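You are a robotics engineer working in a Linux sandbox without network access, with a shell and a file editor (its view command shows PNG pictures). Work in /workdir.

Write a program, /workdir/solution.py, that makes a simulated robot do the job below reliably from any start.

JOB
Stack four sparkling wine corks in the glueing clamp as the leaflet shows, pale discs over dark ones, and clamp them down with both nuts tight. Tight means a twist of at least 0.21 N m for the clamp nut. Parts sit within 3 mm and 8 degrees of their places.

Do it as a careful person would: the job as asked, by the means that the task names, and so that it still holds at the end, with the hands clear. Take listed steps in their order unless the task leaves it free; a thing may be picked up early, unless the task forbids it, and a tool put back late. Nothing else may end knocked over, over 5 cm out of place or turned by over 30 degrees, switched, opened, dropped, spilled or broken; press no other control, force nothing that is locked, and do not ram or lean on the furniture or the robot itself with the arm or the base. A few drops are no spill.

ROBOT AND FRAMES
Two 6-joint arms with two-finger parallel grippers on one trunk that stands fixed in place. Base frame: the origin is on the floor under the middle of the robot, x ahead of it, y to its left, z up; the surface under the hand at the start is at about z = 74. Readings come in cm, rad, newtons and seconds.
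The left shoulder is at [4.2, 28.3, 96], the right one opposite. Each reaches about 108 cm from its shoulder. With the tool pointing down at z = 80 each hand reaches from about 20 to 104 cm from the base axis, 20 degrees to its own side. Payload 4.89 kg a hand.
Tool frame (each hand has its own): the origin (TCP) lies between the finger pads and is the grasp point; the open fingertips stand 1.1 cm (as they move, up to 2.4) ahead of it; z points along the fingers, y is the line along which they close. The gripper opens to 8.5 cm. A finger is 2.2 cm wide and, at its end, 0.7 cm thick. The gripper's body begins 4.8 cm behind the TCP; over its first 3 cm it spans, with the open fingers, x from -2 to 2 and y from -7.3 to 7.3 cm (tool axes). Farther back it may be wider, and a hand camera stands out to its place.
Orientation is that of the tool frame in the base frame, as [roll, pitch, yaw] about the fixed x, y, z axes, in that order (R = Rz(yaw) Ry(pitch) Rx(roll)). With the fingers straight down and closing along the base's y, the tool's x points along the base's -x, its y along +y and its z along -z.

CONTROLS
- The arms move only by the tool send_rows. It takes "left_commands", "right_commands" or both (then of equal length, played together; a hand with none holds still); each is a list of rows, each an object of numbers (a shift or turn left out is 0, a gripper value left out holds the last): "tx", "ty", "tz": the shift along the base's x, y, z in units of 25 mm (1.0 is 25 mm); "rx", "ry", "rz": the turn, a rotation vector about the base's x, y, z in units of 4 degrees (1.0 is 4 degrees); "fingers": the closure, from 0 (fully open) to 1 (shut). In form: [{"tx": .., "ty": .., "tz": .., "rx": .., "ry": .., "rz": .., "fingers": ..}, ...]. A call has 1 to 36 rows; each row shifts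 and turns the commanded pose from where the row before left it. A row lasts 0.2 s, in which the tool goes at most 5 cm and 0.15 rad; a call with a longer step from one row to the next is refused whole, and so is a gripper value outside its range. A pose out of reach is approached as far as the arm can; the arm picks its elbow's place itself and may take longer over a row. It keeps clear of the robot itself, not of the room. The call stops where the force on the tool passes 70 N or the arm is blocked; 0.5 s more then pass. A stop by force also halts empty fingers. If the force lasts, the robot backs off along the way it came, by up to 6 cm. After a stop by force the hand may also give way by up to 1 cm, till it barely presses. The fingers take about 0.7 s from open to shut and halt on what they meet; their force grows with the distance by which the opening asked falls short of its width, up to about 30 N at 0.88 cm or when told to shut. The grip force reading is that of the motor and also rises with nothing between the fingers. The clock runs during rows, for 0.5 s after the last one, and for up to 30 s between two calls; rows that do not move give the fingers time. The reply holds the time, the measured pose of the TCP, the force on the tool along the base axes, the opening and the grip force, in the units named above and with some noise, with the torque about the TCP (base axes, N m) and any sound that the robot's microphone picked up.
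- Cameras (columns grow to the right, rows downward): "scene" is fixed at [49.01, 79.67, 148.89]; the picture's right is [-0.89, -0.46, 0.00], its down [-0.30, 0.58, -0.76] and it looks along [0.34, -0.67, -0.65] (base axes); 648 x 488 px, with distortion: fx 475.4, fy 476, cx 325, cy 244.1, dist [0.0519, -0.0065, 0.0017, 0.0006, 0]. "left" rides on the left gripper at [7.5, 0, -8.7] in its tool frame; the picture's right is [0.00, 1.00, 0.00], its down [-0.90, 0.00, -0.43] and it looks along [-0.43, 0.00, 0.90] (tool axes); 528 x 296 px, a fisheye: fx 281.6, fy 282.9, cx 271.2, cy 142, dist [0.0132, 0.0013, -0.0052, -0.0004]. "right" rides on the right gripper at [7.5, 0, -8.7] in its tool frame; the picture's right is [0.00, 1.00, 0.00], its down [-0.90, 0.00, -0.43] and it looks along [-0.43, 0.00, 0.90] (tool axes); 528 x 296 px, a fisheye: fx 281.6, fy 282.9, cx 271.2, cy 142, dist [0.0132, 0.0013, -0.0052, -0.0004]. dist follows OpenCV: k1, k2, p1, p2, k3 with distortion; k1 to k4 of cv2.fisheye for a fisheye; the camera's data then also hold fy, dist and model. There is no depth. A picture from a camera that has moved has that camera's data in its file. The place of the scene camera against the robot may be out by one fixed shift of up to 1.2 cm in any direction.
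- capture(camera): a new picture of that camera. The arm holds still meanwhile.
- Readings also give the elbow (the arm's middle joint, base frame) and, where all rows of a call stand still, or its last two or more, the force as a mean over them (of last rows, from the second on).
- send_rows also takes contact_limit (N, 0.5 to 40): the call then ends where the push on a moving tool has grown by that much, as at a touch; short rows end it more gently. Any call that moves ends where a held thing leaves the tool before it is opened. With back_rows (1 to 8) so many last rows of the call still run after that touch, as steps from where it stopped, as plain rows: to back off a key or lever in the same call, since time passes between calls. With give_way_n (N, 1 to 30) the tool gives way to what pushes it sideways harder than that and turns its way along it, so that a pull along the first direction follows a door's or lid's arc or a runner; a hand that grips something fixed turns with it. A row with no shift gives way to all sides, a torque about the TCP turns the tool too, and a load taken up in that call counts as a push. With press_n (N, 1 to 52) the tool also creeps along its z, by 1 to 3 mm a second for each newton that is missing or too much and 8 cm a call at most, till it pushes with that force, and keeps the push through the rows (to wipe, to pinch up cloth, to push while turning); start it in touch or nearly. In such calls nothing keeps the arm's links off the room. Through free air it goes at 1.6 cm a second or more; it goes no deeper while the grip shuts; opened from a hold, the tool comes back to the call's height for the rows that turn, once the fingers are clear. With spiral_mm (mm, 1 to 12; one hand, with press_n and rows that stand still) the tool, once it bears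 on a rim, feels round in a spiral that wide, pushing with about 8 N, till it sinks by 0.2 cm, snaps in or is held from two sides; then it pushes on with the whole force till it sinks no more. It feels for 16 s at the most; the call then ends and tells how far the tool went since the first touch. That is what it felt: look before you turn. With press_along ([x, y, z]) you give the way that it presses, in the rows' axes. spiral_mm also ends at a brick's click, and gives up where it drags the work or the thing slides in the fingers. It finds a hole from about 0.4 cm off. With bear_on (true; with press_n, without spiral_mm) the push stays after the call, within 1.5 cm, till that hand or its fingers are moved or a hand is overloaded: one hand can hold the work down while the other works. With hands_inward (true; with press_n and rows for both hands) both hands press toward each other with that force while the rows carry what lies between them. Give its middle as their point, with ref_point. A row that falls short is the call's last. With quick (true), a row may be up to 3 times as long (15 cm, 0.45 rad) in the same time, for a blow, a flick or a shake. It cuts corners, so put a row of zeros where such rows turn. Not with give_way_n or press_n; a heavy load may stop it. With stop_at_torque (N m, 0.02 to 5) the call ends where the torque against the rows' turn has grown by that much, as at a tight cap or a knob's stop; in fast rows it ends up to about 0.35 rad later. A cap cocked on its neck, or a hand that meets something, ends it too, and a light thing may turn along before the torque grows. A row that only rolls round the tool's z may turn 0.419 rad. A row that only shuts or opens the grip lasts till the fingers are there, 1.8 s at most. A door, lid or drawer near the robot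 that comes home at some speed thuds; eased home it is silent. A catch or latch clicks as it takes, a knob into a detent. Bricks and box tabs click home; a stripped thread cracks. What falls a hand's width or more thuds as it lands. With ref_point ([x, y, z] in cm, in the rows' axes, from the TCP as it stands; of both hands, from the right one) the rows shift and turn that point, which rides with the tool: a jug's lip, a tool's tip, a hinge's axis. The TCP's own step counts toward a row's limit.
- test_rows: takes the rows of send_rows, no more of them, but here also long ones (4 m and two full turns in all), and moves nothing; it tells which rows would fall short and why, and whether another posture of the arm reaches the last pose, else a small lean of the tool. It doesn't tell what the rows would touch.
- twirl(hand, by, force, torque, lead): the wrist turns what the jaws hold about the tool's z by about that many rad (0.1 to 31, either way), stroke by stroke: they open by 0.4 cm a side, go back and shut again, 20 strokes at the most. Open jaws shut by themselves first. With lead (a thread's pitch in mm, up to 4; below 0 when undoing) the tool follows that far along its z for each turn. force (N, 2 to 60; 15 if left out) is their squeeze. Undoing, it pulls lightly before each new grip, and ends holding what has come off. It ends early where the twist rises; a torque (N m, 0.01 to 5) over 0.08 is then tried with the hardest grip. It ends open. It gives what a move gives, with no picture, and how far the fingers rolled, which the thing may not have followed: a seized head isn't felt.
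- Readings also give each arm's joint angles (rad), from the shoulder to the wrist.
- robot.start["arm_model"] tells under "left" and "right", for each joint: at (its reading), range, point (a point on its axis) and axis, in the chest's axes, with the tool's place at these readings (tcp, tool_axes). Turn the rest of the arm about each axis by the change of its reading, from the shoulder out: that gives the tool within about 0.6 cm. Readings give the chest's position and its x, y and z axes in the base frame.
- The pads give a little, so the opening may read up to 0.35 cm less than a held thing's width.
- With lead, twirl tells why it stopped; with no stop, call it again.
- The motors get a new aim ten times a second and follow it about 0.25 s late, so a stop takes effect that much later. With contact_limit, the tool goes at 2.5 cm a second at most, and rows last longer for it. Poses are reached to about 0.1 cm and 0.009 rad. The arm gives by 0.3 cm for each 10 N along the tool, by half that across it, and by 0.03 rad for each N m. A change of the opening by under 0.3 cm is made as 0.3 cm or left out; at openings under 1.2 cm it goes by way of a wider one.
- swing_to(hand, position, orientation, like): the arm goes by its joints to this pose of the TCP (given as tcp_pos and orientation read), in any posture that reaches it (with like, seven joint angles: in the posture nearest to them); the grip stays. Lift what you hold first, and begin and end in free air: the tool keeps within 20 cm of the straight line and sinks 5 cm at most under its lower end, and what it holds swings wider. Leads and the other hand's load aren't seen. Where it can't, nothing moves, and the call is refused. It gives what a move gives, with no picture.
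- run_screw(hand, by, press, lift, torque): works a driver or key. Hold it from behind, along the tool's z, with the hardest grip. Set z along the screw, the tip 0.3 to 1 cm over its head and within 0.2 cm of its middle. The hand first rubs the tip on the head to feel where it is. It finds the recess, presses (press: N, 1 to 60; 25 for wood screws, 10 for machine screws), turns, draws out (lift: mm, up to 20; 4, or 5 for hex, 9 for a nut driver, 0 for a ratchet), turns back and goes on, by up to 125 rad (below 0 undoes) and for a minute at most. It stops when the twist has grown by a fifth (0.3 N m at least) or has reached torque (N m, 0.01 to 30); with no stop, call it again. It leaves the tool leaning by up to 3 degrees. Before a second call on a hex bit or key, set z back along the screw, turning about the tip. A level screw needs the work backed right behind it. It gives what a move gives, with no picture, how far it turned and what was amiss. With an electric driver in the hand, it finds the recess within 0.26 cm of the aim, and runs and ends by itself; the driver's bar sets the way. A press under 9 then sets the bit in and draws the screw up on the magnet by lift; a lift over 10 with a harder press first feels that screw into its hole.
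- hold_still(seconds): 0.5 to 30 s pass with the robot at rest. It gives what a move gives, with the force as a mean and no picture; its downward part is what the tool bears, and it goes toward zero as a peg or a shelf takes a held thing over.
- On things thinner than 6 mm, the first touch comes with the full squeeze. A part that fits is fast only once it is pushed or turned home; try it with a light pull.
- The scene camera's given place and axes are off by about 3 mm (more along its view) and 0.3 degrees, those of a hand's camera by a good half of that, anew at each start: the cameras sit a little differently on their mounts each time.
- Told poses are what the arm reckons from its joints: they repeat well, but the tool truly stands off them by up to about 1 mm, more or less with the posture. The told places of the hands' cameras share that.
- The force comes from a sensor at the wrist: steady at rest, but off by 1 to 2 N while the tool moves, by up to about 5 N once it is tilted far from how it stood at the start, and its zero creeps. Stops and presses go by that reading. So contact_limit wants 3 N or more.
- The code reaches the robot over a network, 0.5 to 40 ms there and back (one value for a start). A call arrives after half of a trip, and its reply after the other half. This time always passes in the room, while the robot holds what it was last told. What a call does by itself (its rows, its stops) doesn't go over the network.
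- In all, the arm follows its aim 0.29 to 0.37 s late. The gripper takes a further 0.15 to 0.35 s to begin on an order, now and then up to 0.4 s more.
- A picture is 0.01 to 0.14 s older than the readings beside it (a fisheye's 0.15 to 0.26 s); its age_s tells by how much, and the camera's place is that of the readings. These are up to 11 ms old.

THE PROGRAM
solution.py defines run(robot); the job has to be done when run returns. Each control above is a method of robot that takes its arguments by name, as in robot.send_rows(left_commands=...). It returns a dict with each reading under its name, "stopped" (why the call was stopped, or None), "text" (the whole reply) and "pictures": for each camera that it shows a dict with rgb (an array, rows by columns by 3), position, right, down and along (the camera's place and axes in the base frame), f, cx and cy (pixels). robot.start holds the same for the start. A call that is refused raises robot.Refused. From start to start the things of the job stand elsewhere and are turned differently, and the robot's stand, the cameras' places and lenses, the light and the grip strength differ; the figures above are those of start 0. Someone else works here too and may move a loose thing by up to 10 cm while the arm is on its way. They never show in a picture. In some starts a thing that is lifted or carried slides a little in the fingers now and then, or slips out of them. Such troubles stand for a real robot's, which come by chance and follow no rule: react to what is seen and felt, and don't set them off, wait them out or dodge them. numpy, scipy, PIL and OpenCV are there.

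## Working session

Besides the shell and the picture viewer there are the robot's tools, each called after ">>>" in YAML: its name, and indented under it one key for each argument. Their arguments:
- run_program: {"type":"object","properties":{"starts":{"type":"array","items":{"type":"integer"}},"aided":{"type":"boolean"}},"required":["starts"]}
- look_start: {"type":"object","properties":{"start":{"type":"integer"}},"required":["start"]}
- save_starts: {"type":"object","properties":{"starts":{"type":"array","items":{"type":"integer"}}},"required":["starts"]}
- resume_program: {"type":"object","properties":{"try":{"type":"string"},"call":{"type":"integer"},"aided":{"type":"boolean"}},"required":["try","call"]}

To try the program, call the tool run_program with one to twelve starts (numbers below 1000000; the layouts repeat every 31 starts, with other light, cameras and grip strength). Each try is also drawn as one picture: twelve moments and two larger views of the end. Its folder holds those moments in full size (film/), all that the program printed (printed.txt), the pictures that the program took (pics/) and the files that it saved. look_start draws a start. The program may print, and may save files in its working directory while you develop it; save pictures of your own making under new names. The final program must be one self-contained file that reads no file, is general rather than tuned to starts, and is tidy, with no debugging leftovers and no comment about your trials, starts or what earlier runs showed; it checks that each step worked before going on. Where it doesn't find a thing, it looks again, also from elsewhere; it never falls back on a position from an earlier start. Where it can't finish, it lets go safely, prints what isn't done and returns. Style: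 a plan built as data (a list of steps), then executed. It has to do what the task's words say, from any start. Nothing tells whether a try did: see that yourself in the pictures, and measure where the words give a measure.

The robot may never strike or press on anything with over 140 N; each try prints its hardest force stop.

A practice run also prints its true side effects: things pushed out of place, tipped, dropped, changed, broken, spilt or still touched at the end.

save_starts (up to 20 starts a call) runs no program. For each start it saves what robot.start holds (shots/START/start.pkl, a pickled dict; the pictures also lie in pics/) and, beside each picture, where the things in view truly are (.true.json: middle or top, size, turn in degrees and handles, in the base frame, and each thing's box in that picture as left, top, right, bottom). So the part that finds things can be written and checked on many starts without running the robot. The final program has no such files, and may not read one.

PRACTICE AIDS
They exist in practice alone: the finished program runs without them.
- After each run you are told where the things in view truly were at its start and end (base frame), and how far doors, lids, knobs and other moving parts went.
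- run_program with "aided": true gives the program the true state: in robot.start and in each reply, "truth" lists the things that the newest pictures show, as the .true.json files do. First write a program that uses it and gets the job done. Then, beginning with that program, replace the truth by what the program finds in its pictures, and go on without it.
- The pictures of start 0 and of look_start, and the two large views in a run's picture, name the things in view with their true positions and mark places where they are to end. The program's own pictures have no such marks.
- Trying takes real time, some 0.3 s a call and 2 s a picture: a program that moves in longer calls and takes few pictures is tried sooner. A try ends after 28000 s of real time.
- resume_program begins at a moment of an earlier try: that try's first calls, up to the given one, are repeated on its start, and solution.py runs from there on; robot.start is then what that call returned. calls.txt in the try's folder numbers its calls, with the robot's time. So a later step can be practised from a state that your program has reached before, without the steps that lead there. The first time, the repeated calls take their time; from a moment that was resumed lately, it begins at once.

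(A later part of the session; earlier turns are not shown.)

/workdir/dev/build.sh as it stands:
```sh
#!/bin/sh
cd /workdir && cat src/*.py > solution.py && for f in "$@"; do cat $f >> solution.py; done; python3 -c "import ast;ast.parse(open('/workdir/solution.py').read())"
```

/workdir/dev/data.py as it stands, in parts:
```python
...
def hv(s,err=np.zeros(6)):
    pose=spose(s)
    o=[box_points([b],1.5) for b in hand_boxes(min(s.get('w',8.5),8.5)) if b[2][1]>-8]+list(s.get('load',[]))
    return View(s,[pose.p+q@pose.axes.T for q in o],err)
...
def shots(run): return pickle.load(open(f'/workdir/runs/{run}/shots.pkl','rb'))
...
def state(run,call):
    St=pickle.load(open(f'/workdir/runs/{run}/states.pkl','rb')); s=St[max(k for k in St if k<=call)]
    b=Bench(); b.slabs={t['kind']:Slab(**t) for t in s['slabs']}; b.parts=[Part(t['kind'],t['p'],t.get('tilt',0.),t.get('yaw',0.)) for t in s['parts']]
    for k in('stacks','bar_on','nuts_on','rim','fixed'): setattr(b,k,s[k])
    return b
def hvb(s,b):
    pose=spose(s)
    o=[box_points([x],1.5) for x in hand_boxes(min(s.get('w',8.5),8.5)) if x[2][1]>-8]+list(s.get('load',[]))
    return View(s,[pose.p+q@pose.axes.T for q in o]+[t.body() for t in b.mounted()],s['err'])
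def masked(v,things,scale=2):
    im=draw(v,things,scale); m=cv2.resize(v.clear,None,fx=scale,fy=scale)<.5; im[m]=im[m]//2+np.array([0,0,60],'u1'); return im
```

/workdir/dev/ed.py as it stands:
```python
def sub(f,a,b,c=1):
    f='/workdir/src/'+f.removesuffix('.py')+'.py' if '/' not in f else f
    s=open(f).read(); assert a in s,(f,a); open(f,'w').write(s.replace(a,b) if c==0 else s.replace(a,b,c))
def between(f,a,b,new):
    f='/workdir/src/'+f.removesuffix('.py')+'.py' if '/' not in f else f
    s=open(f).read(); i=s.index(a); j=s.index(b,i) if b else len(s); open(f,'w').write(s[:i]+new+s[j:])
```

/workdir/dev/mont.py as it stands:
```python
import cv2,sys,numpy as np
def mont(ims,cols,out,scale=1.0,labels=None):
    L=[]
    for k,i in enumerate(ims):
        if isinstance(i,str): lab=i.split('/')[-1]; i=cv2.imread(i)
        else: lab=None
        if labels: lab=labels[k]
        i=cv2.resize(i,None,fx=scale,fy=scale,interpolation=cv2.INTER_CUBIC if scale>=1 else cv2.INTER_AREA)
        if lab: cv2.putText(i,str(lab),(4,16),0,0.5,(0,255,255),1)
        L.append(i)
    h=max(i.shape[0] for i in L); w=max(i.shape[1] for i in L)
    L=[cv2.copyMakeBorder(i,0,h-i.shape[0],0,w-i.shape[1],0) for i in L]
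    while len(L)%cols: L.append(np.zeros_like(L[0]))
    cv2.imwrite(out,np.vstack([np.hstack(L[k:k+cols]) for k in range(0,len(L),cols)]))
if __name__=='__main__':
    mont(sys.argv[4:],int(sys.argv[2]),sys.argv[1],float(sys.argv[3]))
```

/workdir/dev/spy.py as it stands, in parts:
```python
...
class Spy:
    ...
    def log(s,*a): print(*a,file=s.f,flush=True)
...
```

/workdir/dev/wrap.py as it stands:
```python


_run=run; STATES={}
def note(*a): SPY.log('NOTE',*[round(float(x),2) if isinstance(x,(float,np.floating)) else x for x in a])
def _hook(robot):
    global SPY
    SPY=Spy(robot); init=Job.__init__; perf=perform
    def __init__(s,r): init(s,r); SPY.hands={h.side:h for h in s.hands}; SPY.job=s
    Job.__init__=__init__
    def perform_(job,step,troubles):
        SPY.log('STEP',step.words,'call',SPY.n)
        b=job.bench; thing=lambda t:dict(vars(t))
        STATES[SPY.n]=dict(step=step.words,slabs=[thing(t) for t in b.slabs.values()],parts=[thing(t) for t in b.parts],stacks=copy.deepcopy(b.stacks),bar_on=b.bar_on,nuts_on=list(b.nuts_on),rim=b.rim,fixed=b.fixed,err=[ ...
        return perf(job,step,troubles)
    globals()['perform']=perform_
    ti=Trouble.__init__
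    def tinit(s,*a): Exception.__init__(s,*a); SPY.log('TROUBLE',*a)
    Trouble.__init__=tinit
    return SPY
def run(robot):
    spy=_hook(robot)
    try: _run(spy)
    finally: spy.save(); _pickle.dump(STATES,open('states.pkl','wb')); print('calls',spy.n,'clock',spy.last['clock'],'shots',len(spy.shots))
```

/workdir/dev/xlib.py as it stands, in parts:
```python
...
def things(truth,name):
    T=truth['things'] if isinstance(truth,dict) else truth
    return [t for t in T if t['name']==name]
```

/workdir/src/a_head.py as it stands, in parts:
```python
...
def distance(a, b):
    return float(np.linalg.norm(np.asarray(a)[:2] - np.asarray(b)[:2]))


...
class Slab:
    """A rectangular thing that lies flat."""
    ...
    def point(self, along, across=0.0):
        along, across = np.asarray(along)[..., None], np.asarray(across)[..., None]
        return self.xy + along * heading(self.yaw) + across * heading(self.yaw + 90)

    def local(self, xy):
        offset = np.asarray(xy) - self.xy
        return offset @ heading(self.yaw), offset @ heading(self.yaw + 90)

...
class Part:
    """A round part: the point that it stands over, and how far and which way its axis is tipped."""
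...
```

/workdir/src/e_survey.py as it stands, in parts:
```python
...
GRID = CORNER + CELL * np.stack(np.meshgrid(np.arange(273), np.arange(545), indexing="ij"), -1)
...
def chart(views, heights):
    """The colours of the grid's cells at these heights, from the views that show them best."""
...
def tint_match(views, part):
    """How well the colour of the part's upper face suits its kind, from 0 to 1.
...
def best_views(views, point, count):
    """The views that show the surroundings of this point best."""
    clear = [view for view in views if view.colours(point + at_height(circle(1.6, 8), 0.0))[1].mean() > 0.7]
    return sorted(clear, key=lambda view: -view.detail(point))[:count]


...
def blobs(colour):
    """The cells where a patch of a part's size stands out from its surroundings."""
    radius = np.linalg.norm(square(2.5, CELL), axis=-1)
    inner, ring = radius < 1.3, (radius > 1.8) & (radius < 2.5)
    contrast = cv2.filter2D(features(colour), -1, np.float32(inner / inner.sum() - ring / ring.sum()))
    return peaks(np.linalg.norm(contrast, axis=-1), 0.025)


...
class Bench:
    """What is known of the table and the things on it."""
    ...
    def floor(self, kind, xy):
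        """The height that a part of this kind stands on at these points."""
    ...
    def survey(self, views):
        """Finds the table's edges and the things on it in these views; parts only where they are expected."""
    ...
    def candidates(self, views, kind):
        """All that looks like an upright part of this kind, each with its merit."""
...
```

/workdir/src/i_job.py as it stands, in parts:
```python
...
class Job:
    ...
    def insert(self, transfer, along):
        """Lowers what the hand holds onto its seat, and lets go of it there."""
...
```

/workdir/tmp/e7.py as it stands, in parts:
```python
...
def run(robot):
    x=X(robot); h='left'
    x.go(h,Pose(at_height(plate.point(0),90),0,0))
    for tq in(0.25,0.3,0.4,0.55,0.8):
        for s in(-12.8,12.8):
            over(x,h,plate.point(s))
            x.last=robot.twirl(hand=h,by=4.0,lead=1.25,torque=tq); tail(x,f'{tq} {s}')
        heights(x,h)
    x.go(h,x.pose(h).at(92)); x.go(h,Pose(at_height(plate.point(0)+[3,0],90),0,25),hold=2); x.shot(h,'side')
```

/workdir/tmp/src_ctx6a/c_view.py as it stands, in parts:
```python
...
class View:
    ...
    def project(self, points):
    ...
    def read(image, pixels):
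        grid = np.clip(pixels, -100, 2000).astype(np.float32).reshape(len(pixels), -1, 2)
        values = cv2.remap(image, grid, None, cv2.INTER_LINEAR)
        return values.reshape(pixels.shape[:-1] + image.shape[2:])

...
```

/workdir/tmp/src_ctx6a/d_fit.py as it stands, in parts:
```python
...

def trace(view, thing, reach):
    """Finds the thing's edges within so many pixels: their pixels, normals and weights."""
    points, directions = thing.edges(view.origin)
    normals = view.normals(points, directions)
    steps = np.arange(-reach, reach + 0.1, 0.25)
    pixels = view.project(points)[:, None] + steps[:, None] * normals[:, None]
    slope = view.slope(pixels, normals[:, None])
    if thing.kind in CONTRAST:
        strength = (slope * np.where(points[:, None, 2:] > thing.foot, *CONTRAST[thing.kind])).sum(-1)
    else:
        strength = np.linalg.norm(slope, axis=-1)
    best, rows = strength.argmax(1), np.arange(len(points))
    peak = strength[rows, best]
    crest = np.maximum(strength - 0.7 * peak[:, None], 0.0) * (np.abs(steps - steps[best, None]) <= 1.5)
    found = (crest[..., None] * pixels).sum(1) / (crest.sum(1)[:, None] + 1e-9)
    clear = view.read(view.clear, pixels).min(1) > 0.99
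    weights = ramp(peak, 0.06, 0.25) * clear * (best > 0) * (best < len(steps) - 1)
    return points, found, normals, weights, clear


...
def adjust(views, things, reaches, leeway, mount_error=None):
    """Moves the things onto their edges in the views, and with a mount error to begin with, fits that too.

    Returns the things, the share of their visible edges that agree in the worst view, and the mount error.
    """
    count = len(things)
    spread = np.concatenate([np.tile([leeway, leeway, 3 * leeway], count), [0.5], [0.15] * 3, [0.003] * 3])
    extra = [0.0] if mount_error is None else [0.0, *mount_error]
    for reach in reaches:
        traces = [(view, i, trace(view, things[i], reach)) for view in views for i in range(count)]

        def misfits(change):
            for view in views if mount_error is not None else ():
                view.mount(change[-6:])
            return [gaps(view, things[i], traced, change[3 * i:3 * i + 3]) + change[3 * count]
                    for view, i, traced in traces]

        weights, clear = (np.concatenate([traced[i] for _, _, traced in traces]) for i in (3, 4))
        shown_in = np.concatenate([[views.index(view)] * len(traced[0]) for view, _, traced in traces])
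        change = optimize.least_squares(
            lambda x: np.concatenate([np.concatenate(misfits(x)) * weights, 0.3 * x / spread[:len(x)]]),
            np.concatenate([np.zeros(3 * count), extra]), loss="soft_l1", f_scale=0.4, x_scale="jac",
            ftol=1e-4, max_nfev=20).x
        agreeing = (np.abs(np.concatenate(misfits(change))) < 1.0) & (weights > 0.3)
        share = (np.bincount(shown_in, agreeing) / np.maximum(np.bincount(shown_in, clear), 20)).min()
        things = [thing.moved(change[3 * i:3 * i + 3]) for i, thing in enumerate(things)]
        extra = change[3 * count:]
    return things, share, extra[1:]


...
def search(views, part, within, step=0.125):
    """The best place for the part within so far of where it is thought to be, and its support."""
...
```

```bash
cd /workdir && awk '/STEP run nut 1/{f=1} f' runs/025_start11/log.txt | grep "rolled\|gap\|TROUBLE\|STEP" | sed 's/turn_nut<//; s/perform<perform_//; s/lead=1.25//; s/ 0r//' | cut -c1-190 | head -70; cat runs/025_start11/calls.txt | sed -n '420,422p' | cut -c1-300
```

```text
STEP run nut 1 down call 293
  #296 t629.8 l move<touch<gap_under_nut<run_nut_down 3r  [81.62, 22.53, 89.39] y-4.6 l0.1 F[-1.1, 0.3, -0.3] w0.0
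  #297 t633.5 l touch<gap_under_nut<run_nut_down<perform 27r contact_limit=3.0 [81.72, 22.54, 88.3] y-4.6 l0.1 F[-1.3, 0.1, 1.4] w0.0 STOP stopped in row 16 (left hand): the force on the too
  #298 t634.8 l move<touch<gap_under_nut<run_nut_down 3r  [81.62, 22.51, 89.35] y-4.1 l0.1 F[-1.3, -0.2, 0.2] w0.0
  #299 t636.0 l move<gap_under_nut<run_nut_down<perform 3r  [81.67, 19.17, 89.34] y-4.1 l0.1 F[-1.0, 0.7, 0.0] w0.0
  #300 t637.2 l move<touch<gap_under_nut<run_nut_down 3r  [81.71, 19.1, 86.98] y-4.6 l-0.4 F[-0.7, 0.2, 0.7] w0.0
  #301 t640.7 l touch<gap_under_nut<run_nut_down<perform 21r contact_limit=3.0 [81.73, 19.07, 86.07] y-4.6 l0.1 F[-0.9, 0.4, 0.6] w0.0 STOP stopped in row 15 (left hand): the force on the to
  #302 t642.0 l move<touch<gap_under_nut<run_nut_down 3r  [81.71, 19.16, 86.97] y-4.6 l0.1 F[-1.0, 0.0, -0.1] w0.0
  #303 t643.2 l move<rise<gap_under_nut<run_nut_down 3r  [81.7, 19.15, 88.44] y-4.6 l0.1 F[-1.2, 0.0, -0.2] w0.0
NOTE gap 12.8 85.93 0.83
  #307 t700.0 l run_nut_down< by=14.5  torque=0.3 [81.47, 22.61, 86.54] y-114.9 l-0.1 F[-1.4, 0.1, 0.5] w4.48 rolled 14.504
  #311 t706.5 l move<touch<gap_under_nut<run_nut_down 3r  [81.64, 22.58, 89.34] y-4.3 l0.1 F[-1.1, 0.7, -0.1] w0.0
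  #312 t711.0 l touch<gap_under_nut<run_nut_down<perform 27r contact_limit=3.0 [81.63, 22.45, 88.02] y-4.3 l0.3 F[-1.0, 0.3, 1.4] w0.0 STOP stopped in row 20 (left hand): the force on the to
  #313 t712.2 l move<touch<gap_under_nut<run_nut_down 3r  [81.65, 22.55, 89.36] y-4.8 l-0.4 F[-0.6, 0.5, 0.8] w0.0
  #314 t713.4 l move<gap_under_nut<run_nut_down<perform 3r  [81.68, 19.13, 89.33] y-4.7 l-0.3 F[-0.8, 0.6, 0.7] w0.0
  #315 t714.7 l move<touch<gap_under_nut<run_nut_down 3r  [81.69, 19.15, 87.0] y-4.7 l-0.0 F[-1.4, 0.1, -0.3] w0.0
  #316 t718.2 l touch<gap_under_nut<run_nut_down<perform 21r contact_limit=3.0 [81.69, 19.07, 86.07] y-4.2 l0.2 F[-1.3, 0.4, 0.8] w0.0 STOP stopped in row 15 (left hand): the force on the to
  #317 t719.4 l move<touch<gap_under_nut<run_nut_down 3r  [81.73, 19.16, 86.98] y-4.6 l-0.3 F[-1.5, 0.4, 0.1] w0.0
  #318 t720.6 l move<rise<gap_under_nut<run_nut_down 3r  [81.72, 19.12, 88.46] y-4.6 l-0.2 F[-1.2, 0.1, 0.1] w0.0
NOTE gap 12.8 85.65 0.55
  #322 t779.2 l run_nut_down< by=14.5  torque=0.3 [81.46, 22.61, 86.45] y-115.1 l0.1 F[-1.1, 0.8, 0.2] w4.52 rolled 14.504
  #326 t785.8 l move<touch<gap_under_nut<run_nut_down 3r  [81.62, 22.54, 89.38] y-4.7 l0.0 F[-0.7, -0.3, 0.0] w0.0
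  #327 t790.9 l touch<gap_under_nut<run_nut_down<perform 27r contact_limit=3.0 [81.71, 22.54, 87.71] y-4.2 l0.0 F[-0.5, 0.6, 1.1] w0.0 STOP stopped in row 23 (left hand): the force on the to
  #328 t792.1 l move<touch<gap_under_nut<run_nut_down 3r  [81.7, 22.56, 89.37] y-4.7 l0.0 F[-1.1, 0.1, 0.1] w0.0
  #329 t793.4 l move<gap_under_nut<run_nut_down<perform 3r  [81.69, 19.09, 89.36] y-4.6 l0.0 F[-1.4, 0.4, -0.1] w0.0
  #330 t794.6 l move<touch<gap_under_nut<run_nut_down 3r  [81.7, 19.11, 86.96] y-4.7 l-0.0 F[-1.4, 0.5, 0.3] w0.0
  #331 t798.1 l touch<gap_under_nut<run_nut_down<perform 21r contact_limit=3.0 [81.69, 19.11, 86.09] y-4.7 l-0.0 F[-1.3, 0.2, 1.8] w0.0 STOP stopped in row 15 (left hand): the force on the t
  #332 t799.4 l move<touch<gap_under_nut<run_nut_down 3r  [81.69, 19.1, 86.9] y-4.2 l-0.0 F[-0.6, 0.6, 0.2] w0.0
  #333 t800.6 l move<rise<gap_under_nut<run_nut_down 3r  [81.77, 19.15, 88.48] y-4.2 l-0.0 F[-1.2, 0.8, -0.2] w0.0
NOTE gap 12.8 85.34 0.22
  #337 t846.2 l run_nut_down< by=9.5504416669122  torque=0.3 [81.51, 22.63, 86.44] y-11.2 l-0.0 F[-1.1, 0.3, 0.1] w4.56 rolled 9.547
  #341 t849.9 l move<touch<gap_under_nut<run_nut_down 3r  [81.68, 22.56, 89.35] y-4.3 l0.5 F[-1.1, 0.4, -0.5] w0.0
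  #342 t855.8 l touch<gap_under_nut<run_nut_down<perform 27r contact_limit=3.0 [81.74, 22.47, 87.52] y-4.3 l-0.2 F[-1.1, 0.3, 0.3] w0.0 STOP stopped in row 26 (left hand): the force on the t
  #343 t857.0 l move<touch<gap_under_nut<run_nut_down 3r  [81.62, 22.55, 89.33] y-4.8 l-0.2 F[-0.7, 0.7, 0.4] w0.0
  #344 t858.2 l move<gap_under_nut<run_nut_down<perform 3r  [81.63, 19.13, 89.4] y-4.8 l-0.2 F[-1.1, 0.6, 0.0] w0.0
  #345 t859.4 l move<touch<gap_under_nut<run_nut_down 3r  [81.74, 19.17, 86.94] y-4.3 l0.3 F[-0.8, 0.1, -0.3] w0.0
  #346 t862.9 l touch<gap_under_nut<run_nut_down<perform 21r contact_limit=3.0 [81.7, 19.04, 86.11] y-4.8 l-0.2 F[-0.9, 0.5, 0.6] w0.0 STOP stopped in row 15 (left hand): the force on the to
  #347 t864.1 l move<touch<gap_under_nut<run_nut_down 3r  [81.65, 19.16, 86.92] y-4.3 l-0.0 F[-1.0, 0.7, -0.6] w0.0
  #348 t865.4 l move<rise<gap_under_nut<run_nut_down 3r  [81.63, 19.12, 88.46] y-4.3 l0.0 F[-1.0, 0.7, 0.0] w0.0
NOTE gap 12.8 85.15 0.01
STEP run nut 2 down call 348
  #354 t876.2 r move<touch<gap_under_nut<run_nut_down 3r  [82.14, -2.94, 89.41] y18.4 l-0.4 F[-0.2, 0.1, 0.2] w0.0
  #355 t880.5 r touch<gap_under_nut<run_nut_down<perform 27r contact_limit=3.0 [82.1, -2.84, 88.15] y18.3 l0.1 F[-0.3, 0.3, 1.1] w0.0 STOP stopped in row 19 (right hand): the force on the to
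  #356 t881.7 r move<touch<gap_under_nut<run_nut_down 3r  [82.08, -2.84, 89.35] y18.3 l0.1 F[-0.1, -0.7, -0.3] w0.0
  #357 t882.9 r move<gap_under_nut<run_nut_down<perform 3r  [82.15, 0.59, 89.33] y18.3 l0.1 F[0.1, -0.2, 0.2] w0.0
  #358 t884.2 r move<touch<gap_under_nut<run_nut_down 3r  [82.17, 0.58, 86.99] y17.8 l0.1 F[-0.3, -0.1, 0.3] w0.0
  #359 t887.8 r touch<gap_under_nut<run_nut_down<perform 21r contact_limit=3.0 [82.13, 0.5, 86.05] y18.3 l0.1 F[-0.3, -0.2, 1.1] w0.0 STOP stopped in row 16 (right hand): the force on the to
  #360 t889.0 r move<touch<gap_under_nut<run_nut_down 3r  [82.17, 0.63, 86.99] y18.3 l0.1 F[-0.5, 0.3, -0.1] w0.0
  #361 t890.3 r move<rise<gap_under_nut<run_nut_down 3r  [82.16, 0.62, 88.48] y18.3 l0.1 F[-0.4, -0.1, -0.8] w0.0
NOTE gap -12.8 85.78 0.7
  #365 t948.6 r run_nut_down< by=14.5  torque=0.3 [81.94, -2.99, 86.49] y-92.1 l0.3 F[-0.3, -0.2, -0.7] w4.52 rolled 14.504
  #369 t955.1 r move<touch<gap_under_nut<run_nut_down 3r  [82.13, -2.97, 89.34] y18.0 l-0.0 F[-0.6, -0.1, 0.3] w0.0
  #370 t960.0 r touch<gap_under_nut<run_nut_down<perform 27r contact_limit=3.0 [82.04, -2.88, 87.86] y18.5 l0.0 F[-0.2, -0.2, 0.8] w0.0 STOP stopped in row 22 (right hand): the force on the 
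  #371 t961.2 r move<touch<gap_under_nut<run_nut_down 3r  [82.18, -2.85, 89.38] y18.0 l0.0 F[-0.1, -0.4, -0.7] w0.0
  #372 t962.4 r move<gap_under_nut<run_nut_down<perform 3r  [82.16, 0.56, 89.39] y18.0 l-0.1 F[-0.3, -0.2, 0.3] w0.0
  #373 t963.7 r move<touch<gap_under_nut<run_nut_down 3r  [82.21, 0.56, 86.96] y18.0 l-0.0 F[-0.3, 0.2, 0.3] w0.0
  #374 t967.3 r touch<gap_under_nut<run_nut_down<perform 21r contact_limit=3.0 [82.17, 0.56, 86.07] y18.5 l-0.1 F[-0.1, 0.4, 1.6] w0.0 STOP stopped in row 16 (right hand): the force on the t
  #375 t968.5 r move<touch<gap_under_nut<run_nut_down 3r  [82.11, 0.54, 86.92] y18.0 l0.5 F[-0.3, 0.0, -0.2] w0.0
  #376 t969.8 r move<rise<gap_under_nut<run_nut_down 3r  [82.09, 0.56, 88.43] y18.0 l0.4 F[0.5, 0.4, -0.4] w0.0
NOTE gap -12.8 85.49 0.39
  #380 t1028.5 r run_nut_down< by=14.5  torque=0.3 [81.94, -3.0, 86.41] y-92.4 l0.1 F[0.4, 0.1, -0.7] w4.56 rolled 14.504
  #384 t1035.0 r move<touch<gap_under_nut<run_nut_down 3r  [82.14, -2.93, 89.4] y18.1 l-0.0 F[0.1, 0.0, -0.3] w0.0
  #385 t1040.6 r touch<gap_under_nut<run_nut_down<perform 27r contact_limit=3.0 [82.05, -2.78, 87.59] y18.1 l-0.1 F[-0.3, 0.2, 0.7] w0.0 STOP stopped in row 25 (right hand): the force on the
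  #386 t1041.8 r move<touch<gap_under_nut<run_nut_down 3r  [82.11, -2.87, 89.33] y18.1 l-0.0 F[-0.4, 0.0, -0.4] w0.0
  #387 t1043.0 r move<gap_under_nut<run_nut_down<perform 3r  [82.19, 0.59, 89.34] y18.6 l-0.0 F[0.2, -0.1, 0.7] w0.0
  #388 t1044.3 r move<touch<gap_under_nut<run_nut_down 3r  [82.17, 0.53, 86.99] y18.1 l-0.1 F[-0.4, 0.0, -0.2] w0.0
  #389 t1047.8 r touch<gap_under_nut<run_nut_down<perform 21r contact_limit=3.0 [82.15, 0.53, 86.06] y18.1 l-0.1 F[-0.6, 0.0, 1.3] w0.0 STOP stopped in row 15 (right hand): the force on the 
  #390 t1049.0 r move<touch<gap_under_nut<run_nut_down 3r  [82.11, 0.51, 86.94] y18.1 l0.5 F[-0.4, 0.3, 0.0] w0.0
  #391 t1050.2 r move<rise<gap_under_nut<run_nut_down 3r  [82.15, 0.55, 88.49] y18.1 l0.4 F[-0.8, 0.4, -0.9] w0.0
NOTE gap -12.8 85.22 0.13
420 1168.3 s capture
421 1170.4 s send_rows
422 1183.3 s twirl
```

```bash
cd /workdir && cat > dev/tw.py <<'E'
import sys,re
for r in sys.argv[1:]:
    out=''; on=False
    for l in open(f'/workdir/runs/{r}/log.txt'):
        if l.startswith('STEP tighten'): on=True
        if on and 'rolled' in l:
            m=re.search(r'(\w) \S+ 0r .*torque=([\d.]+) .* w([\d.]+)(.*) rolled ([-\d.]+)',l); out+=f"{m[1]}{m[2][1:]}:{'TQ' if 'twist' in m[4] else 'S' if m[4] else '-'}{float(m[5]):.1f} "
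        if on and l.startswith('TROUBLE'): out+='** '
    print(r[4:],out)
E
python3 dev/tw.py runs/02[45]_* 2>/dev/null; python3 dev/tw.py $(cd runs; ls -d 02[45]_*)
```

```text
start17 
start18 r.3:TQ1.7 l.3:TQ0.0 r.3:TQ0.0 l.3:TQ0.1 
start20 r.3:TQ0.8 l.3:TQ0.0 r.3:TQ0.0 l.3:TQ0.0 
start23 l.3:-2.5 l.3:TQ0.0 l.3:TQ0.0 l.3:TQ0.0 l.3:TQ0.0 
start29 l.3:TQ0.8 l.3:-2.5 l.3:TQ0.3 l.3:-2.5 l.3:TQ0.0 l.3:TQ0.0 l.3:TQ0.0 l.3:TQ0.0 
start8 r.3:-2.5 l.3:TQ0.3 r.3:TQ1.7 l.3:TQ0.3 r.3:TQ0.3 
start0 l.3:-2.5 l.3:-2.5 l.3:TQ0.3 l.3:-2.5 l.3:TQ0.3 l.3:TQ0.2 l.3:TQ0.3 l.3:TQ0.0 
start1 r.3:-2.5 l.3:TQ0.8 r.3:-2.5 l.3:TQ0.0 r.3:TQ0.0 l.3:TQ0.0 r.3:TQ0.2 
start10 r.3:-2.5 l.3:TQ0.0 r.3:TQ0.1 l.3:TQ0.0 r.3:TQ0.2 
start11 r.3:TQ1.0 l.3:-2.5 r.3:TQ0.0 l.3:-2.5 r.3:TQ0.2 l.3:-2.5 r.3:TQ0.2 l.3:-2.5 r.3:TQ0.0 l.3:-2.5 r.3:-2.5 l.3:-2.5 r.3:TQ0.3 l.3:-2.5 r.25:TQ0.3 l.25:TQ2.0 r.25:TQ0.3 l.25:-2.5 r.25:TQ0.3 l.25:-2.5 r.25:TQ0.3 l.25:-2.5 r.25:TQ0.3 l.25:-2.5 r.25:TQ0.3 l.25:-2.5 r.25:TQ0.3 l.25:-2.5 ** r.3:TQ0.9 l.3:-2.5 r.3:-2.5 l.3:-2.5 r.3:-2.5 l.3:-2.5 r.3:-2.5 l.3:-2.5 r.3:-2.5 l.3:-2.5 r.3:-2.5 l.3:-2.5 r.3:-2.5 l.3:-2.5 r.25:-2.5 l.25:TQ0.0 r.25:-2.5 l.25:TQ0.0 r.25:-2.5 l.25:TQ1.0 r.25:TQ1.4 l.25:TQ0.0 r.25:TQ0.0 
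start12 
start2 l.3:-2.5 l.3:TQ0.3 l.3:TQ0.1 l.3:-2.5 l.3:TQ0.1 l.3:TQ0.3 l.3:TQ0.1 l.3:TQ0.8 
start3 r.3:-2.5 l.3:TQ0.1 r.3:TQ0.3 l.3:TQ0.0 r.3:TQ0.0 
start4 r.3:-2.5 l.3:-2.5 r.3:TQ0.5 l.3:TQ1.7 r.3:TQ0.0 l.3:TQ0.0 
start5 r.3:TQ1.8 l.3:TQ0.4 r.3:TQ0.0 l.3:TQ0.9 
start6 r.3:-2.5 l.3:TQ0.3 r.3:-2.5 l.3:TQ1.0 r.3:TQ1.0 l.3:TQ0.3 r.3:TQ0.0 
start7 l.3:TQ1.9 l.3:TQ0.0 l.3:-2.5 l.3:TQ0.0 l.3:TQ0.0 l.3:TQ0.0 l.3:TQ0.0 
start9 
```

```bash
cd /workdir && cat tmp/e12.py; grep -n "STEP" runs/025_start11/log.txt | tail -4; cat > tmp/t4.py <<'E'
import sys; sys.path.insert(0,'dev')
from data import *
S=shots('025_start9'); b=state('025_start9',20); print([(p.kind,p.p) for p in b.parts]); 
I=[i for i,s in enumerate(S) if 'calibrate' in s['name']][:4]
ims=[masked(hv(S[i]),b.parts,1.4) for i in I]
S=shots('025_start12'); I=[i for i,s in enumerate(S) if 'slab_below<over_nut' in s['name']][:2]
for i in I:
    b=state('025_start12',S[i]['n']); ims.append(masked(hvb(S[i],b),[b.base],1.4))
mont(ims,2,'tmp/m.png')
E
python3 tmp/t4.py
```

```text
def note(*a): pass
def run(robot):
    print([l for l in robot.start['text'].split('\n') if 'joint' in l or 'reach' in l or 'elbow' in l])
    for name,row in (('up',dict(tz=1)),):
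        print(name, robot.test_rows(left_commands=[row,row])['text'])
395:STEP run nut 1 down call 293
462:STEP run nut 2 down call 348
533:STEP tighten both nuts call 406
915:STEP take the hands clear call 732
[('body', array([86.12, 41.  , 74.4 ])), ('body', array([79.75, 38.88, 74.4 ])), ('body', array([84.  , 47.75, 74.4 ])), ('body', array([64.25, 46.62, 75.2 ])), ('dark disc', array([ 81.75, -16.62,  75.8 ])), ('dark disc', array([ 80.12, -22.  ,  75.8 ])), ('dark disc', array([ 78.5, -27.5,  75.8])), ('dark disc', array([ 77.  , -32.88,  75.8 ])), ('pale disc', array([ 72.38, -25.5 ,  75.8 ])), ('pale disc', array([ 75.5 , -14.75,  75.8 ])), ('pale disc', array([ 74.  , -20.12,  75.8 ])), ('pale disc', array([ 70.75, -30.88,  75.8 ])), ('pad', array([ 89.  , -20.38,  74.  ])), ('pad', array([89.  , 16.38, 74.  ])), ('pad', array([ 85.88, -43.62,  74.  ])), ('pad', array([76.25, -2.62, 74.  ])), ('nut', array([89.75, 27.  , 74.  ])), ('nut', array([79.25, 23.75, 74.  ]))]
```

View /workdir/tmp/m.png

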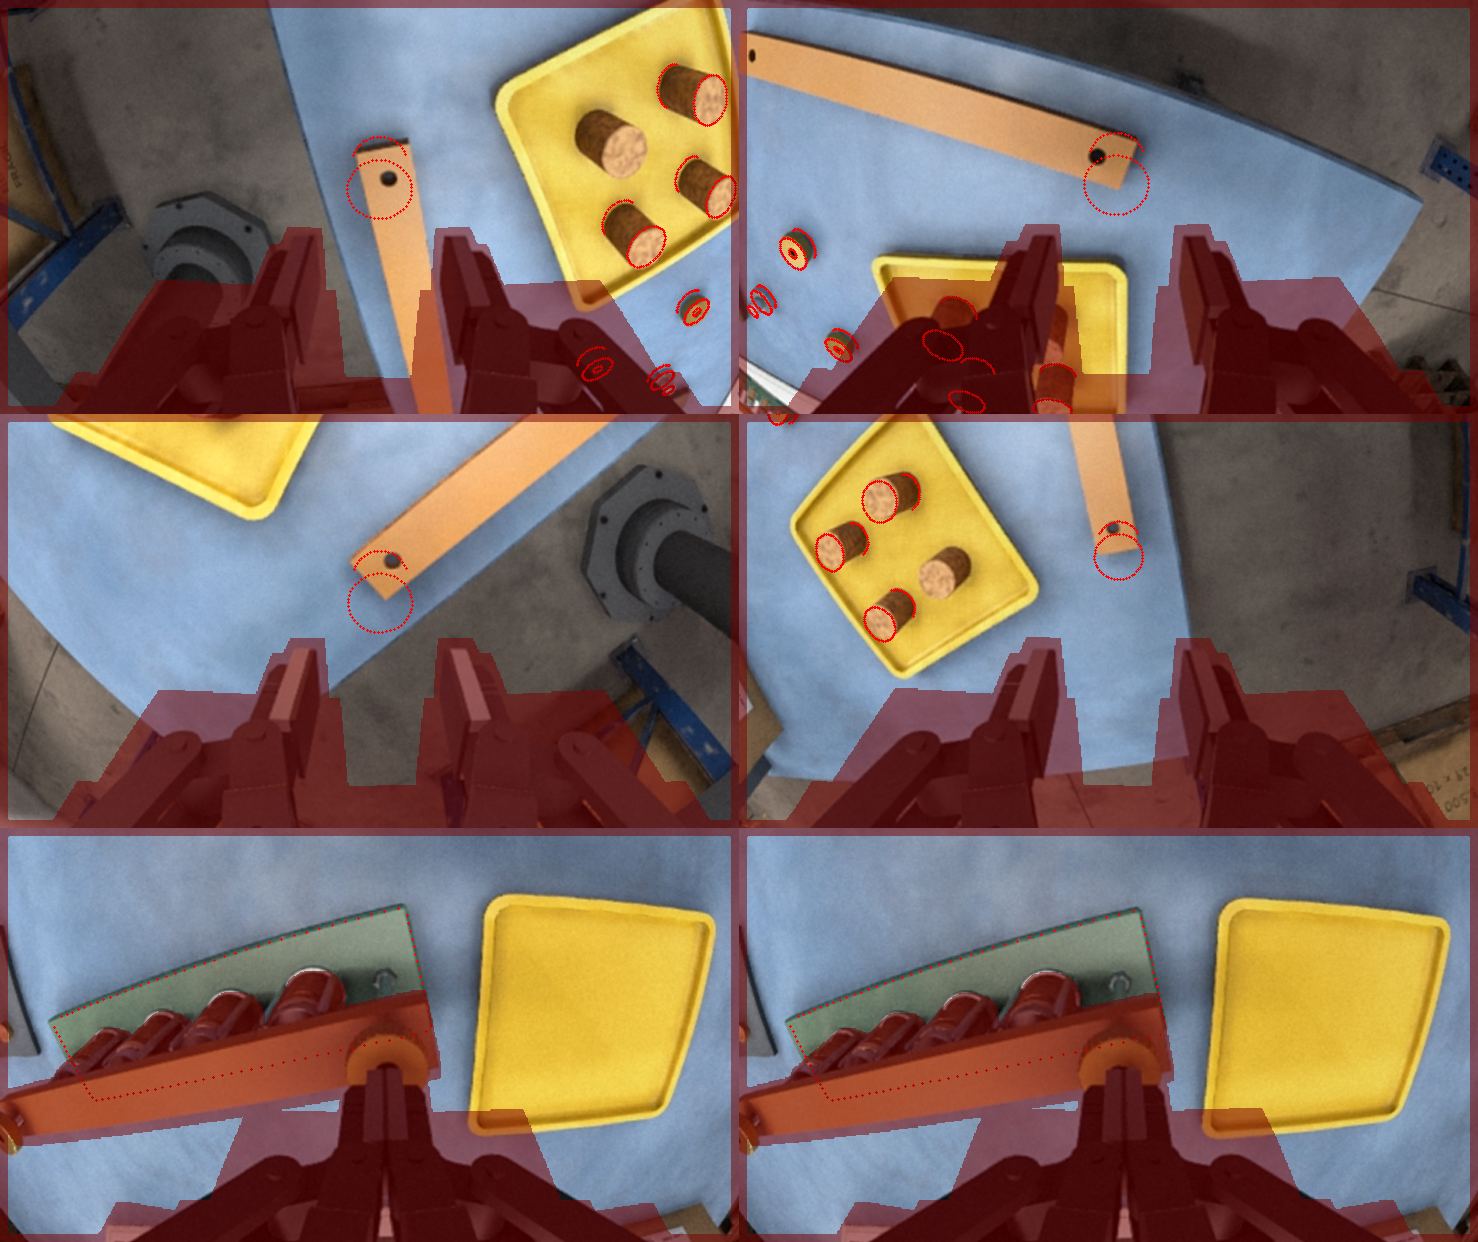

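```bash
cd /workdir && cat > tmp/t5.py <<'E'
import sys; sys.path.insert(0,'dev')
from data import *
S=shots('025_start9'); V=[hv(s) for s in S[:7]]; b=Bench(); b.survey(V); b.parts=[]
for m,p in sorted(b.candidates(V,'body'),key=lambda x:-x[0])[:8]: print(round(m,2),p.p)
p=Part('body',np.array([77.4,45.5,74.4])); near=best_views(V,p.p,3); print(search(near,p,1.75)[1],tint_match(near,p),[search([v],p,1.)[1] for v in near])
fl=b.floor('body',GRID); print([xy for xy in blobs(chart(V,fl+3.6)) if distance(xy,p.xy)<5])
ch=chart(V,fl+3.6); cv2.imwrite('tmp/c.png',cv2.resize(ch[::-1,::-1,::-1].clip(0,255).astype('u1'),None,fx=2,fy=2))
S=shots('025_start12'); I=[i for i,s in enumerate(S) if 'slab_below<over_nut' in s['name']][:1]
i=I[0]; b=state('025_start12',S[i]['n']); v=hvb(S[i],b)
pts,found,nrm,w,clear=trace(v,b.base,3)
np.set_printoptions(linewidth=250)
for k in np.flatnonzero(clear)[::4]:
    px=v.project(pts[k])+np.arange(-8,9,2)[:,None]*nrm[k]; c=v.read(v.rgb,px[None])[0]
    print(k,pts[k][2],round(w[k],2),round(float((found[k]-v.project(pts[k]))@nrm[k]),1),' '.join('%3d,%3d,%3d'%tuple(x) for x in c))
im=cv2.resize(v.rgb[40:190,20:330,::-1].clip(0,255).astype('u1'),None,fx=4,fy=4,interpolation=cv2.INTER_CUBIC)
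c=cv2.imread('tmp/c.png'); mont([im,c],1,'tmp/m.png')
E
python3 tmp/t5.py
```

```text
1.03 [86.12 41.   74.4 ]
1.02 [79.75 38.88 74.4 ]
1.02 [84.   47.75 74.4 ]
0.72 [79.25 38.75 74.4 ]
0.72 [86.5 41.  74.4]
0.62 [ 70.12 -30.38  75.  ]
0.59 [ 71.62 -25.38  75.  ]
0.57 [ 73.12 -20.12  75.  ]
0.7178003109653193 1.0 [0.740760330602435, 0.8267392492172183, 0.4670297013445838]
[array([75.25, 46.  ]), array([77.25, 50.25])]
6 75.0 1.0 1.1  86, 97, 85  87, 98, 84  90,103, 90  80, 97, 83  62, 81, 73  72, 85, 92  80, 90,103  83, 93,109  85, 96,111
10 75.0 1.0 1.1 127,140,119 125,139,121 128,144,126 115,135,118  77, 99, 89  88,103,113  96,109,126  95,108,128 100,115,134
14 75.0 1.0 1.2 143,158,140 142,158,139 143,157,140 140,156,142  74, 97, 88  93,109,117 110,121,137 112,125,142 117,130,147
18 74.0 0.0 2.8 141,152,135 141,154,136 143,157,138 130,145,129  80,103, 91  61, 83, 83 114,128,141 130,144,161 129,140,157
22 74.0 0.0 2.8 135,143,126 142,150,133 140,149,131 136,150,134  79,103, 88  60, 81, 78 116,127,139 128,140,154 129,139,155
26 74.0 0.0 2.9 127,139,118 130,139,120 133,142,122 123,135,115  85,108, 95  64, 85, 83 100,113,125 114,126,144 118,132,149
30 74.0 0.0 2.9 118,126,107 120,124,109 123,129,113 120,131,114  81,102, 87  60, 81, 79 100,113,126 113,126,141 114,127,144
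34 74.0 0.0 3.0 117,130,110 119,129,111 117,127,111 115,128,109  83,109, 94  55, 79, 78  94,106,120 102,115,135 109,124,144
38 74.0 0.0 2.9 115,131,111 115,132,109 114,131,111 117,134,114  84,111, 94  57, 86, 83  92,111,126 101,119,140 106,125,148
42 74.0 0.0 2.8 112,130,110 118,136,114 114,132,111 117,136,115  83,107, 92  62, 85, 89  96,117,137 103,125,147 107,128,152
46 74.0 0.0 2.9 120,139,117 120,139,118 121,139,118 120,142,118  91,120,100  59, 85, 84  96,115,135 104,125,147 109,132,155
50 74.0 0.0 2.9 118,140,114 121,141,117 121,141,118 121,144,121  91,118,101  56, 82, 82 106,125,146 113,133,158 118,141,166
54 75.0 1.0 2.3 120,142,116 121,141,116 124,147,122 124,146,122 124,147,123 117,143,137 151,178,203 150,180,210 149,175,207
```

View /workdir/tmp/m.png

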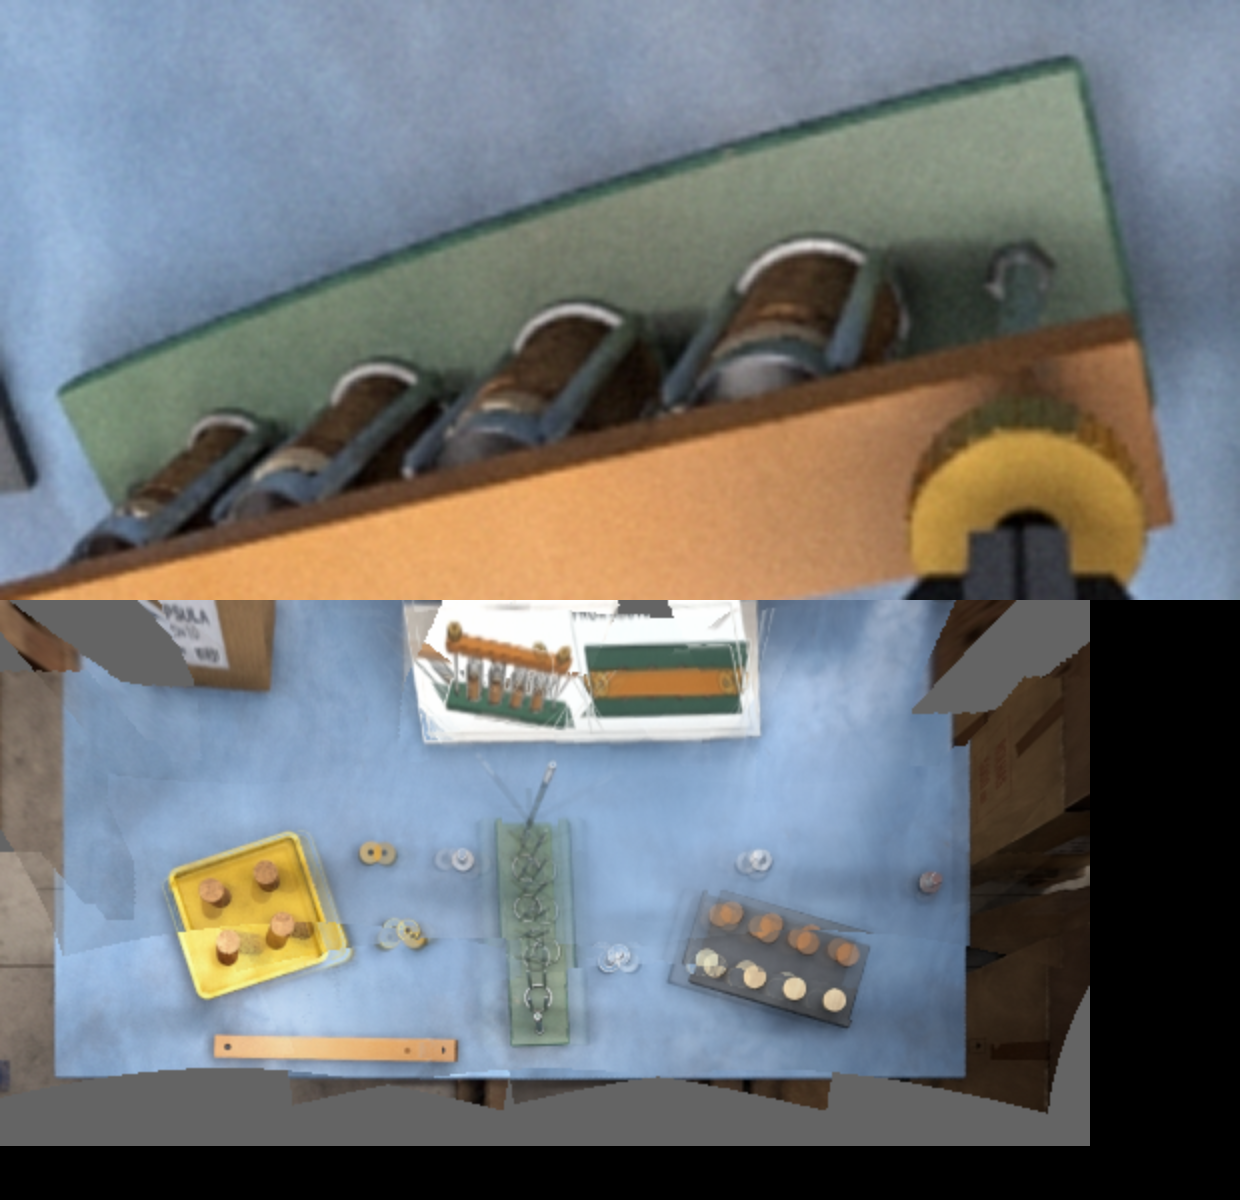

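```bash
cd /workdir && cat > dev/thover.py <<'E'
import sys; sys.path.insert(0,'dev')
from data import *
import re,solution
def cases(run):
    S=shots(run); L=open(f'runs/{run}/log.txt').read().split('\n'); hb={}
    for a,n in zip(L,L[1:]):
        m=re.match(r'\s+#\d+ shot (\d+) (\w+) look<slab_seen',a); k=re.match(r'NOTE slab base (\d) ([\d.]+) \[(.*?)\] ([-\d.]+) \[(.*?)\]',n)
        if m and k:
            s=S[int(m[1])]; xy=np.array(k[3].split(),float); b=state(run,s['n'])
            if k[1]=='1': hb[m[2]]=Slab('base',xy,float(k[4]))
            elif not (s['load'] and np.ptp(s['load'][0],axis=0).max()>10): yield s,b,hb[m[2]],float(k[2])
if __name__=='__main__':
  for run in sys.argv[1:]:
    R={}
    for s,b,base,old in cases(run):
        v=hvb(s,b); th,share,_=adjust([v],[base],(6,3,2),0.15); al=float(np.clip(base.local(s['tcp'][:2])[0],-12.8,12.8))
        T=[t for t in s['truth'] or [] if t['name']=='clamp base']
        d=np.array(base.local(th[0].point(al)))-[al,0]
        R.setdefault((s['cam'][0],b.bar_on),[]).append((old,share,*d,getattr(solution,'LASTOFF',0)))
    for k,r in R.items():
        r=np.array(r); print(run,k,len(r),'old min %.2f new min %.2f mean %.2f'%(r[:,0].min(),r[:,1].min(),r[:,1].mean()),'shift',r[:,2:4].mean(0),r[:,2:4].std(0),'off',r[:,4].mean().round(2))
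E
cat > tmp/p2.py <<'E'
import sys; sys.path.insert(0,'dev')
from ed import *
sub('d_fit','''def trace(view, thing, reach):
    """Finds the thing's edges within so many pixels: their pixels, normals and weights."""''','''def trace(view, thing, reach, bloom):
    """Finds the thing's edges within so many pixels: their pixels, normals and weights.

    Blur and glare make all edges lie outward by some pixels, the bloom.
    """''')
sub('d_fit','steps = np.arange(-reach, reach + 0.1, 0.25)','steps = bloom + np.arange(-reach, reach + 0.1, 0.25)')
sub('d_fit','trace(view, things[i], reach))','trace(view, things[i], reach, extra[0]))')
sub('d_fit','''    return things, share, extra[1:]''','''    globals()['LASTOFF']=extra[0]
    return things, share, extra[1:]''')
E
python3 tmp/p2.py; sh dev/build.sh dev/spy.py dev/wrap.py; python3 dev/thover.py 025_start{12,0,1,2,3,4,5,6,7,10,11} 024_start{8,18,20,23,29}
```

```text
025_start12 ('l', False) 11 old min 0.97 new min 1.00 mean 1.00 shift [0.15 0.16] [0.12 0.03] off 0.77
025_start12 ('r', False) 8 old min 0.92 new min 0.92 mean 0.98 shift [0.01 0.09] [0.01 0.03] off 0.23
025_start12 ('l', True) 16 old min 0.08 new min 1.00 mean 1.00 shift [-0.03  0.12] [0.08 0.09] off 1.7
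025_start0 ('l', False) 10 old min 1.00 new min 1.00 mean 1.00 shift [-0.01  0.1 ] [0.04 0.04] off 0.2
025_start0 ('r', False) 7 old min 0.82 new min 0.82 mean 0.94 shift [-0.01  0.12] [0.15 0.02] off 0.38
025_start0 ('l', True) 22 old min 1.00 new min 1.00 mean 1.00 shift [-0.04  0.07] [0.03 0.1 ] off 0.36
025_start1 ('l', False) 6 old min 1.00 new min 1.00 mean 1.00 shift [-0.    0.11] [0.03 0.04] off 0.38
025_start1 ('r', False) 11 old min 1.00 new min 1.00 mean 1.00 shift [-0.01  0.09] [0.02 0.01] off 0.5
025_start1 ('l', True) 12 old min 0.96 new min 0.96 mean 1.00 shift [-0.11  0.03] [0.03 0.03] off 0.68
025_start1 ('r', True) 11 old min 0.98 new min 1.00 mean 1.00 shift [0.03 0.02] [0.02 0.03] off 1.36
025_start2 ('l', False) 18 old min 0.84 new min 0.83 mean 0.98 shift [-0.02  0.16] [0.09 0.03] off 0.54
025_start2 ('r', False) 3 old min 0.79 new min 0.79 mean 0.93 shift [-0.02  0.16] [0.01 0.13] off 0.45
025_start2 ('l', True) 22 old min 0.77 new min 0.98 mean 1.00 shift [-0.05  0.08] [0.06 0.1 ] off 0.74
025_start3 ('l', False) 8 old min 1.00 new min 1.00 mean 1.00 shift [0.01 0.13] [0.04 0.02] off 0.37
025_start3 ('r', False) 9 old min 0.94 new min 0.94 mean 0.99 shift [0.01 0.07] [0.02 0.02] off 0.26
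025_start3 ('l', True) 11 old min 1.00 new min 1.00 mean 1.00 shift [-0.05  0.  ] [0.04 0.03] off 1.09
025_start3 ('r', True) 10 old min 1.00 new min 1.00 mean 1.00 shift [0.09 0.01] [0.02 0.02] off 0.75
025_start4 ('l', False) 9 old min 0.92 new min 0.92 mean 0.99 shift [-0.04  0.18] [0.06 0.05] off 0.14
025_start4 ('r', False) 8 old min 1.00 new min 1.00 mean 1.00 shift [-0.02  0.15] [0.06 0.03] off 0.43
025_start4 ('l', True) 12 old min 1.00 new min 1.00 mean 1.00 shift [-0.08  0.01] [0.03 0.02] off 0.18
025_start4 ('r', True) 8 old min 0.98 new min 1.00 mean 1.00 shift [0.03 0.04] [0.03 0.02] off 1.35
025_start5 ('l', False) 14 old min 0.85 new min 0.85 mean 0.99 shift [0.05 0.09] [0.06 0.03] off 0.14
025_start5 ('r', False) 8 old min 0.97 new min 0.97 mean 1.00 shift [-0.   0.2] [0.02 0.02] off 0.12
025_start5 ('l', True) 11 old min 0.85 new min 0.85 mean 0.99 shift [0.03 0.06] [0.06 0.08] off 0.63
025_start5 ('r', True) 9 old min 0.98 new min 0.98 mean 1.00 shift [0.02 0.2 ] [0.02 0.02] off 0.32
025_start6 ('l', False) 9 old min 1.00 new min 1.00 mean 1.00 shift [0.03 0.06] [0.06 0.03] off 0.32
025_start6 ('r', False) 8 old min 0.84 new min 0.82 mean 0.93 shift [-0.02  0.09] [0.03 0.02] off 0.04
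025_start6 ('l', True) 12 old min 0.75 new min 0.75 mean 0.98 shift [-0.09 -0.05] [0.01 0.05] off 1.08
025_start6 ('r', True) 11 old min 1.00 new min 1.00 mean 1.00 shift [-0.01  0.13] [0.02 0.02] off 0.52
025_start7 ('l', False) 16 old min 0.90 new min 0.90 mean 0.99 shift [-0.1   0.08] [0.12 0.05] off 0.14
025_start7 ('r', False) 3 old min 0.88 new min 0.87 mean 0.96 shift [0.01 0.23] [0.04 0.03] off 0.17
025_start7 ('l', True) 23 old min 1.00 new min 1.00 mean 1.00 shift [-0.06  0.08] [0.03 0.07] off 0.14
025_start10 ('l', False) 12 old min 0.96 new min 0.96 mean 0.99 shift [-0.01  0.13] [0.08 0.03] off 0.1
025_start10 ('r', False) 9 old min 0.91 new min 0.91 mean 0.98 shift [-0.01  0.12] [0.05 0.08] off 0.54
025_start10 ('l', True) 11 old min 0.85 new min 0.85 mean 0.98 shift [-0.04  0.17] [0.03 0.02] off 0.36
025_start10 ('r', True) 10 old min 0.87 new min 0.96 mean 0.99 shift [-0.03  0.16] [0.03 0.01] off 0.24
025_start11 ('l', False) 13 old min 1.00 new min 1.00 mean 1.00 shift [0.   0.05] [0.1  0.06] off 0.31
025_start11 ('r', False) 6 old min 1.00 new min 1.00 mean 1.00 shift [0.   0.12] [0.   0.03] off 0.51
025_start11 ('l', True) 34 old min 0.75 new min 0.75 mean 0.98 shift [-0.09 -0.02] [0.04 0.05] off 1.07
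025_start11 ('r', True) 33 old min 0.87 new min 0.96 mean 0.99 shift [0.07 0.1 ] [0.02 0.03] off 1.4
024_start8 ('l', False) 37 old min 0.96 new min 0.96 mean 1.00 shift [0.07 0.13] [0.1  0.02] off 0.26
024_start8 ('r', False) 5 old min 0.87 new min 0.87 mean 0.97 shift [-0.    0.26] [0.   0.03] off 0.09
024_start8 ('l', True) 10 old min 0.94 new min 0.94 mean 0.98 shift [-0.06  0.05] [0.01 0.03] off 0.94
024_start8 ('r', True) 11 old min 0.97 new min 0.97 mean 0.99 shift [0.01 0.13] [0.03 0.04] off 0.63
024_start18 ('l', False) 29 old min 0.96 new min 0.96 mean 1.00 shift [0.04 0.1 ] [0.05 0.05] off 0.27
024_start18 ('r', False) 5 old min 0.95 new min 0.95 mean 0.98 shift [0.05 0.28] [0.13 0.12] off 0.48
024_start18 ('l', True) 13 old min 0.80 new min 0.80 mean 0.98 shift [0.02 0.14] [0.03 0.09] off 0.02
024_start18 ('r', True) 9 old min 0.98 new min 0.97 mean 0.99 shift [0.02 0.19] [0.02 0.01] off 0.37
024_start20 ('l', False) 13 old min 0.95 new min 0.95 mean 0.99 shift [0.02 0.11] [0.12 0.02] off 0.02
024_start20 ('r', False) 7 old min 0.89 new min 0.89 mean 0.97 shift [0.09 0.12] [0.15 0.02] off 0.41
024_start20 ('l', True) 13 old min 1.00 new min 1.00 mean 1.00 shift [-0.02  0.07] [0.03 0.03] off 0.07
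024_start20 ('r', True) 9 old min 0.94 new min 0.95 mean 0.99 shift [0.03 0.09] [0.02 0.02] off 1.33
024_start23 ('l', False) 23 old min 0.96 new min 0.95 mean 0.99 shift [-0.01 -0.09] [0.07 0.05] off 0.7
024_start23 ('l', True) 23 old min 0.80 new min 0.80 mean 0.91 shift [-0.01 -0.21] [0.04 0.09] off 0.26
024_start29 ('l', False) 20 old min 0.91 new min 0.89 mean 0.99 shift [-0.01 -0.09] [0.03 0.03] off 0.36
024_start29 ('r', False) 3 old min 1.00 new min 1.00 mean 1.00 shift [-0.01  0.23] [0.   0.01] off 0.42
024_start29 ('l', True) 26 old min 0.55 new min 0.55 mean 0.98 shift [-0.04 -0.13] [0.04 0.02] off 0.18
```

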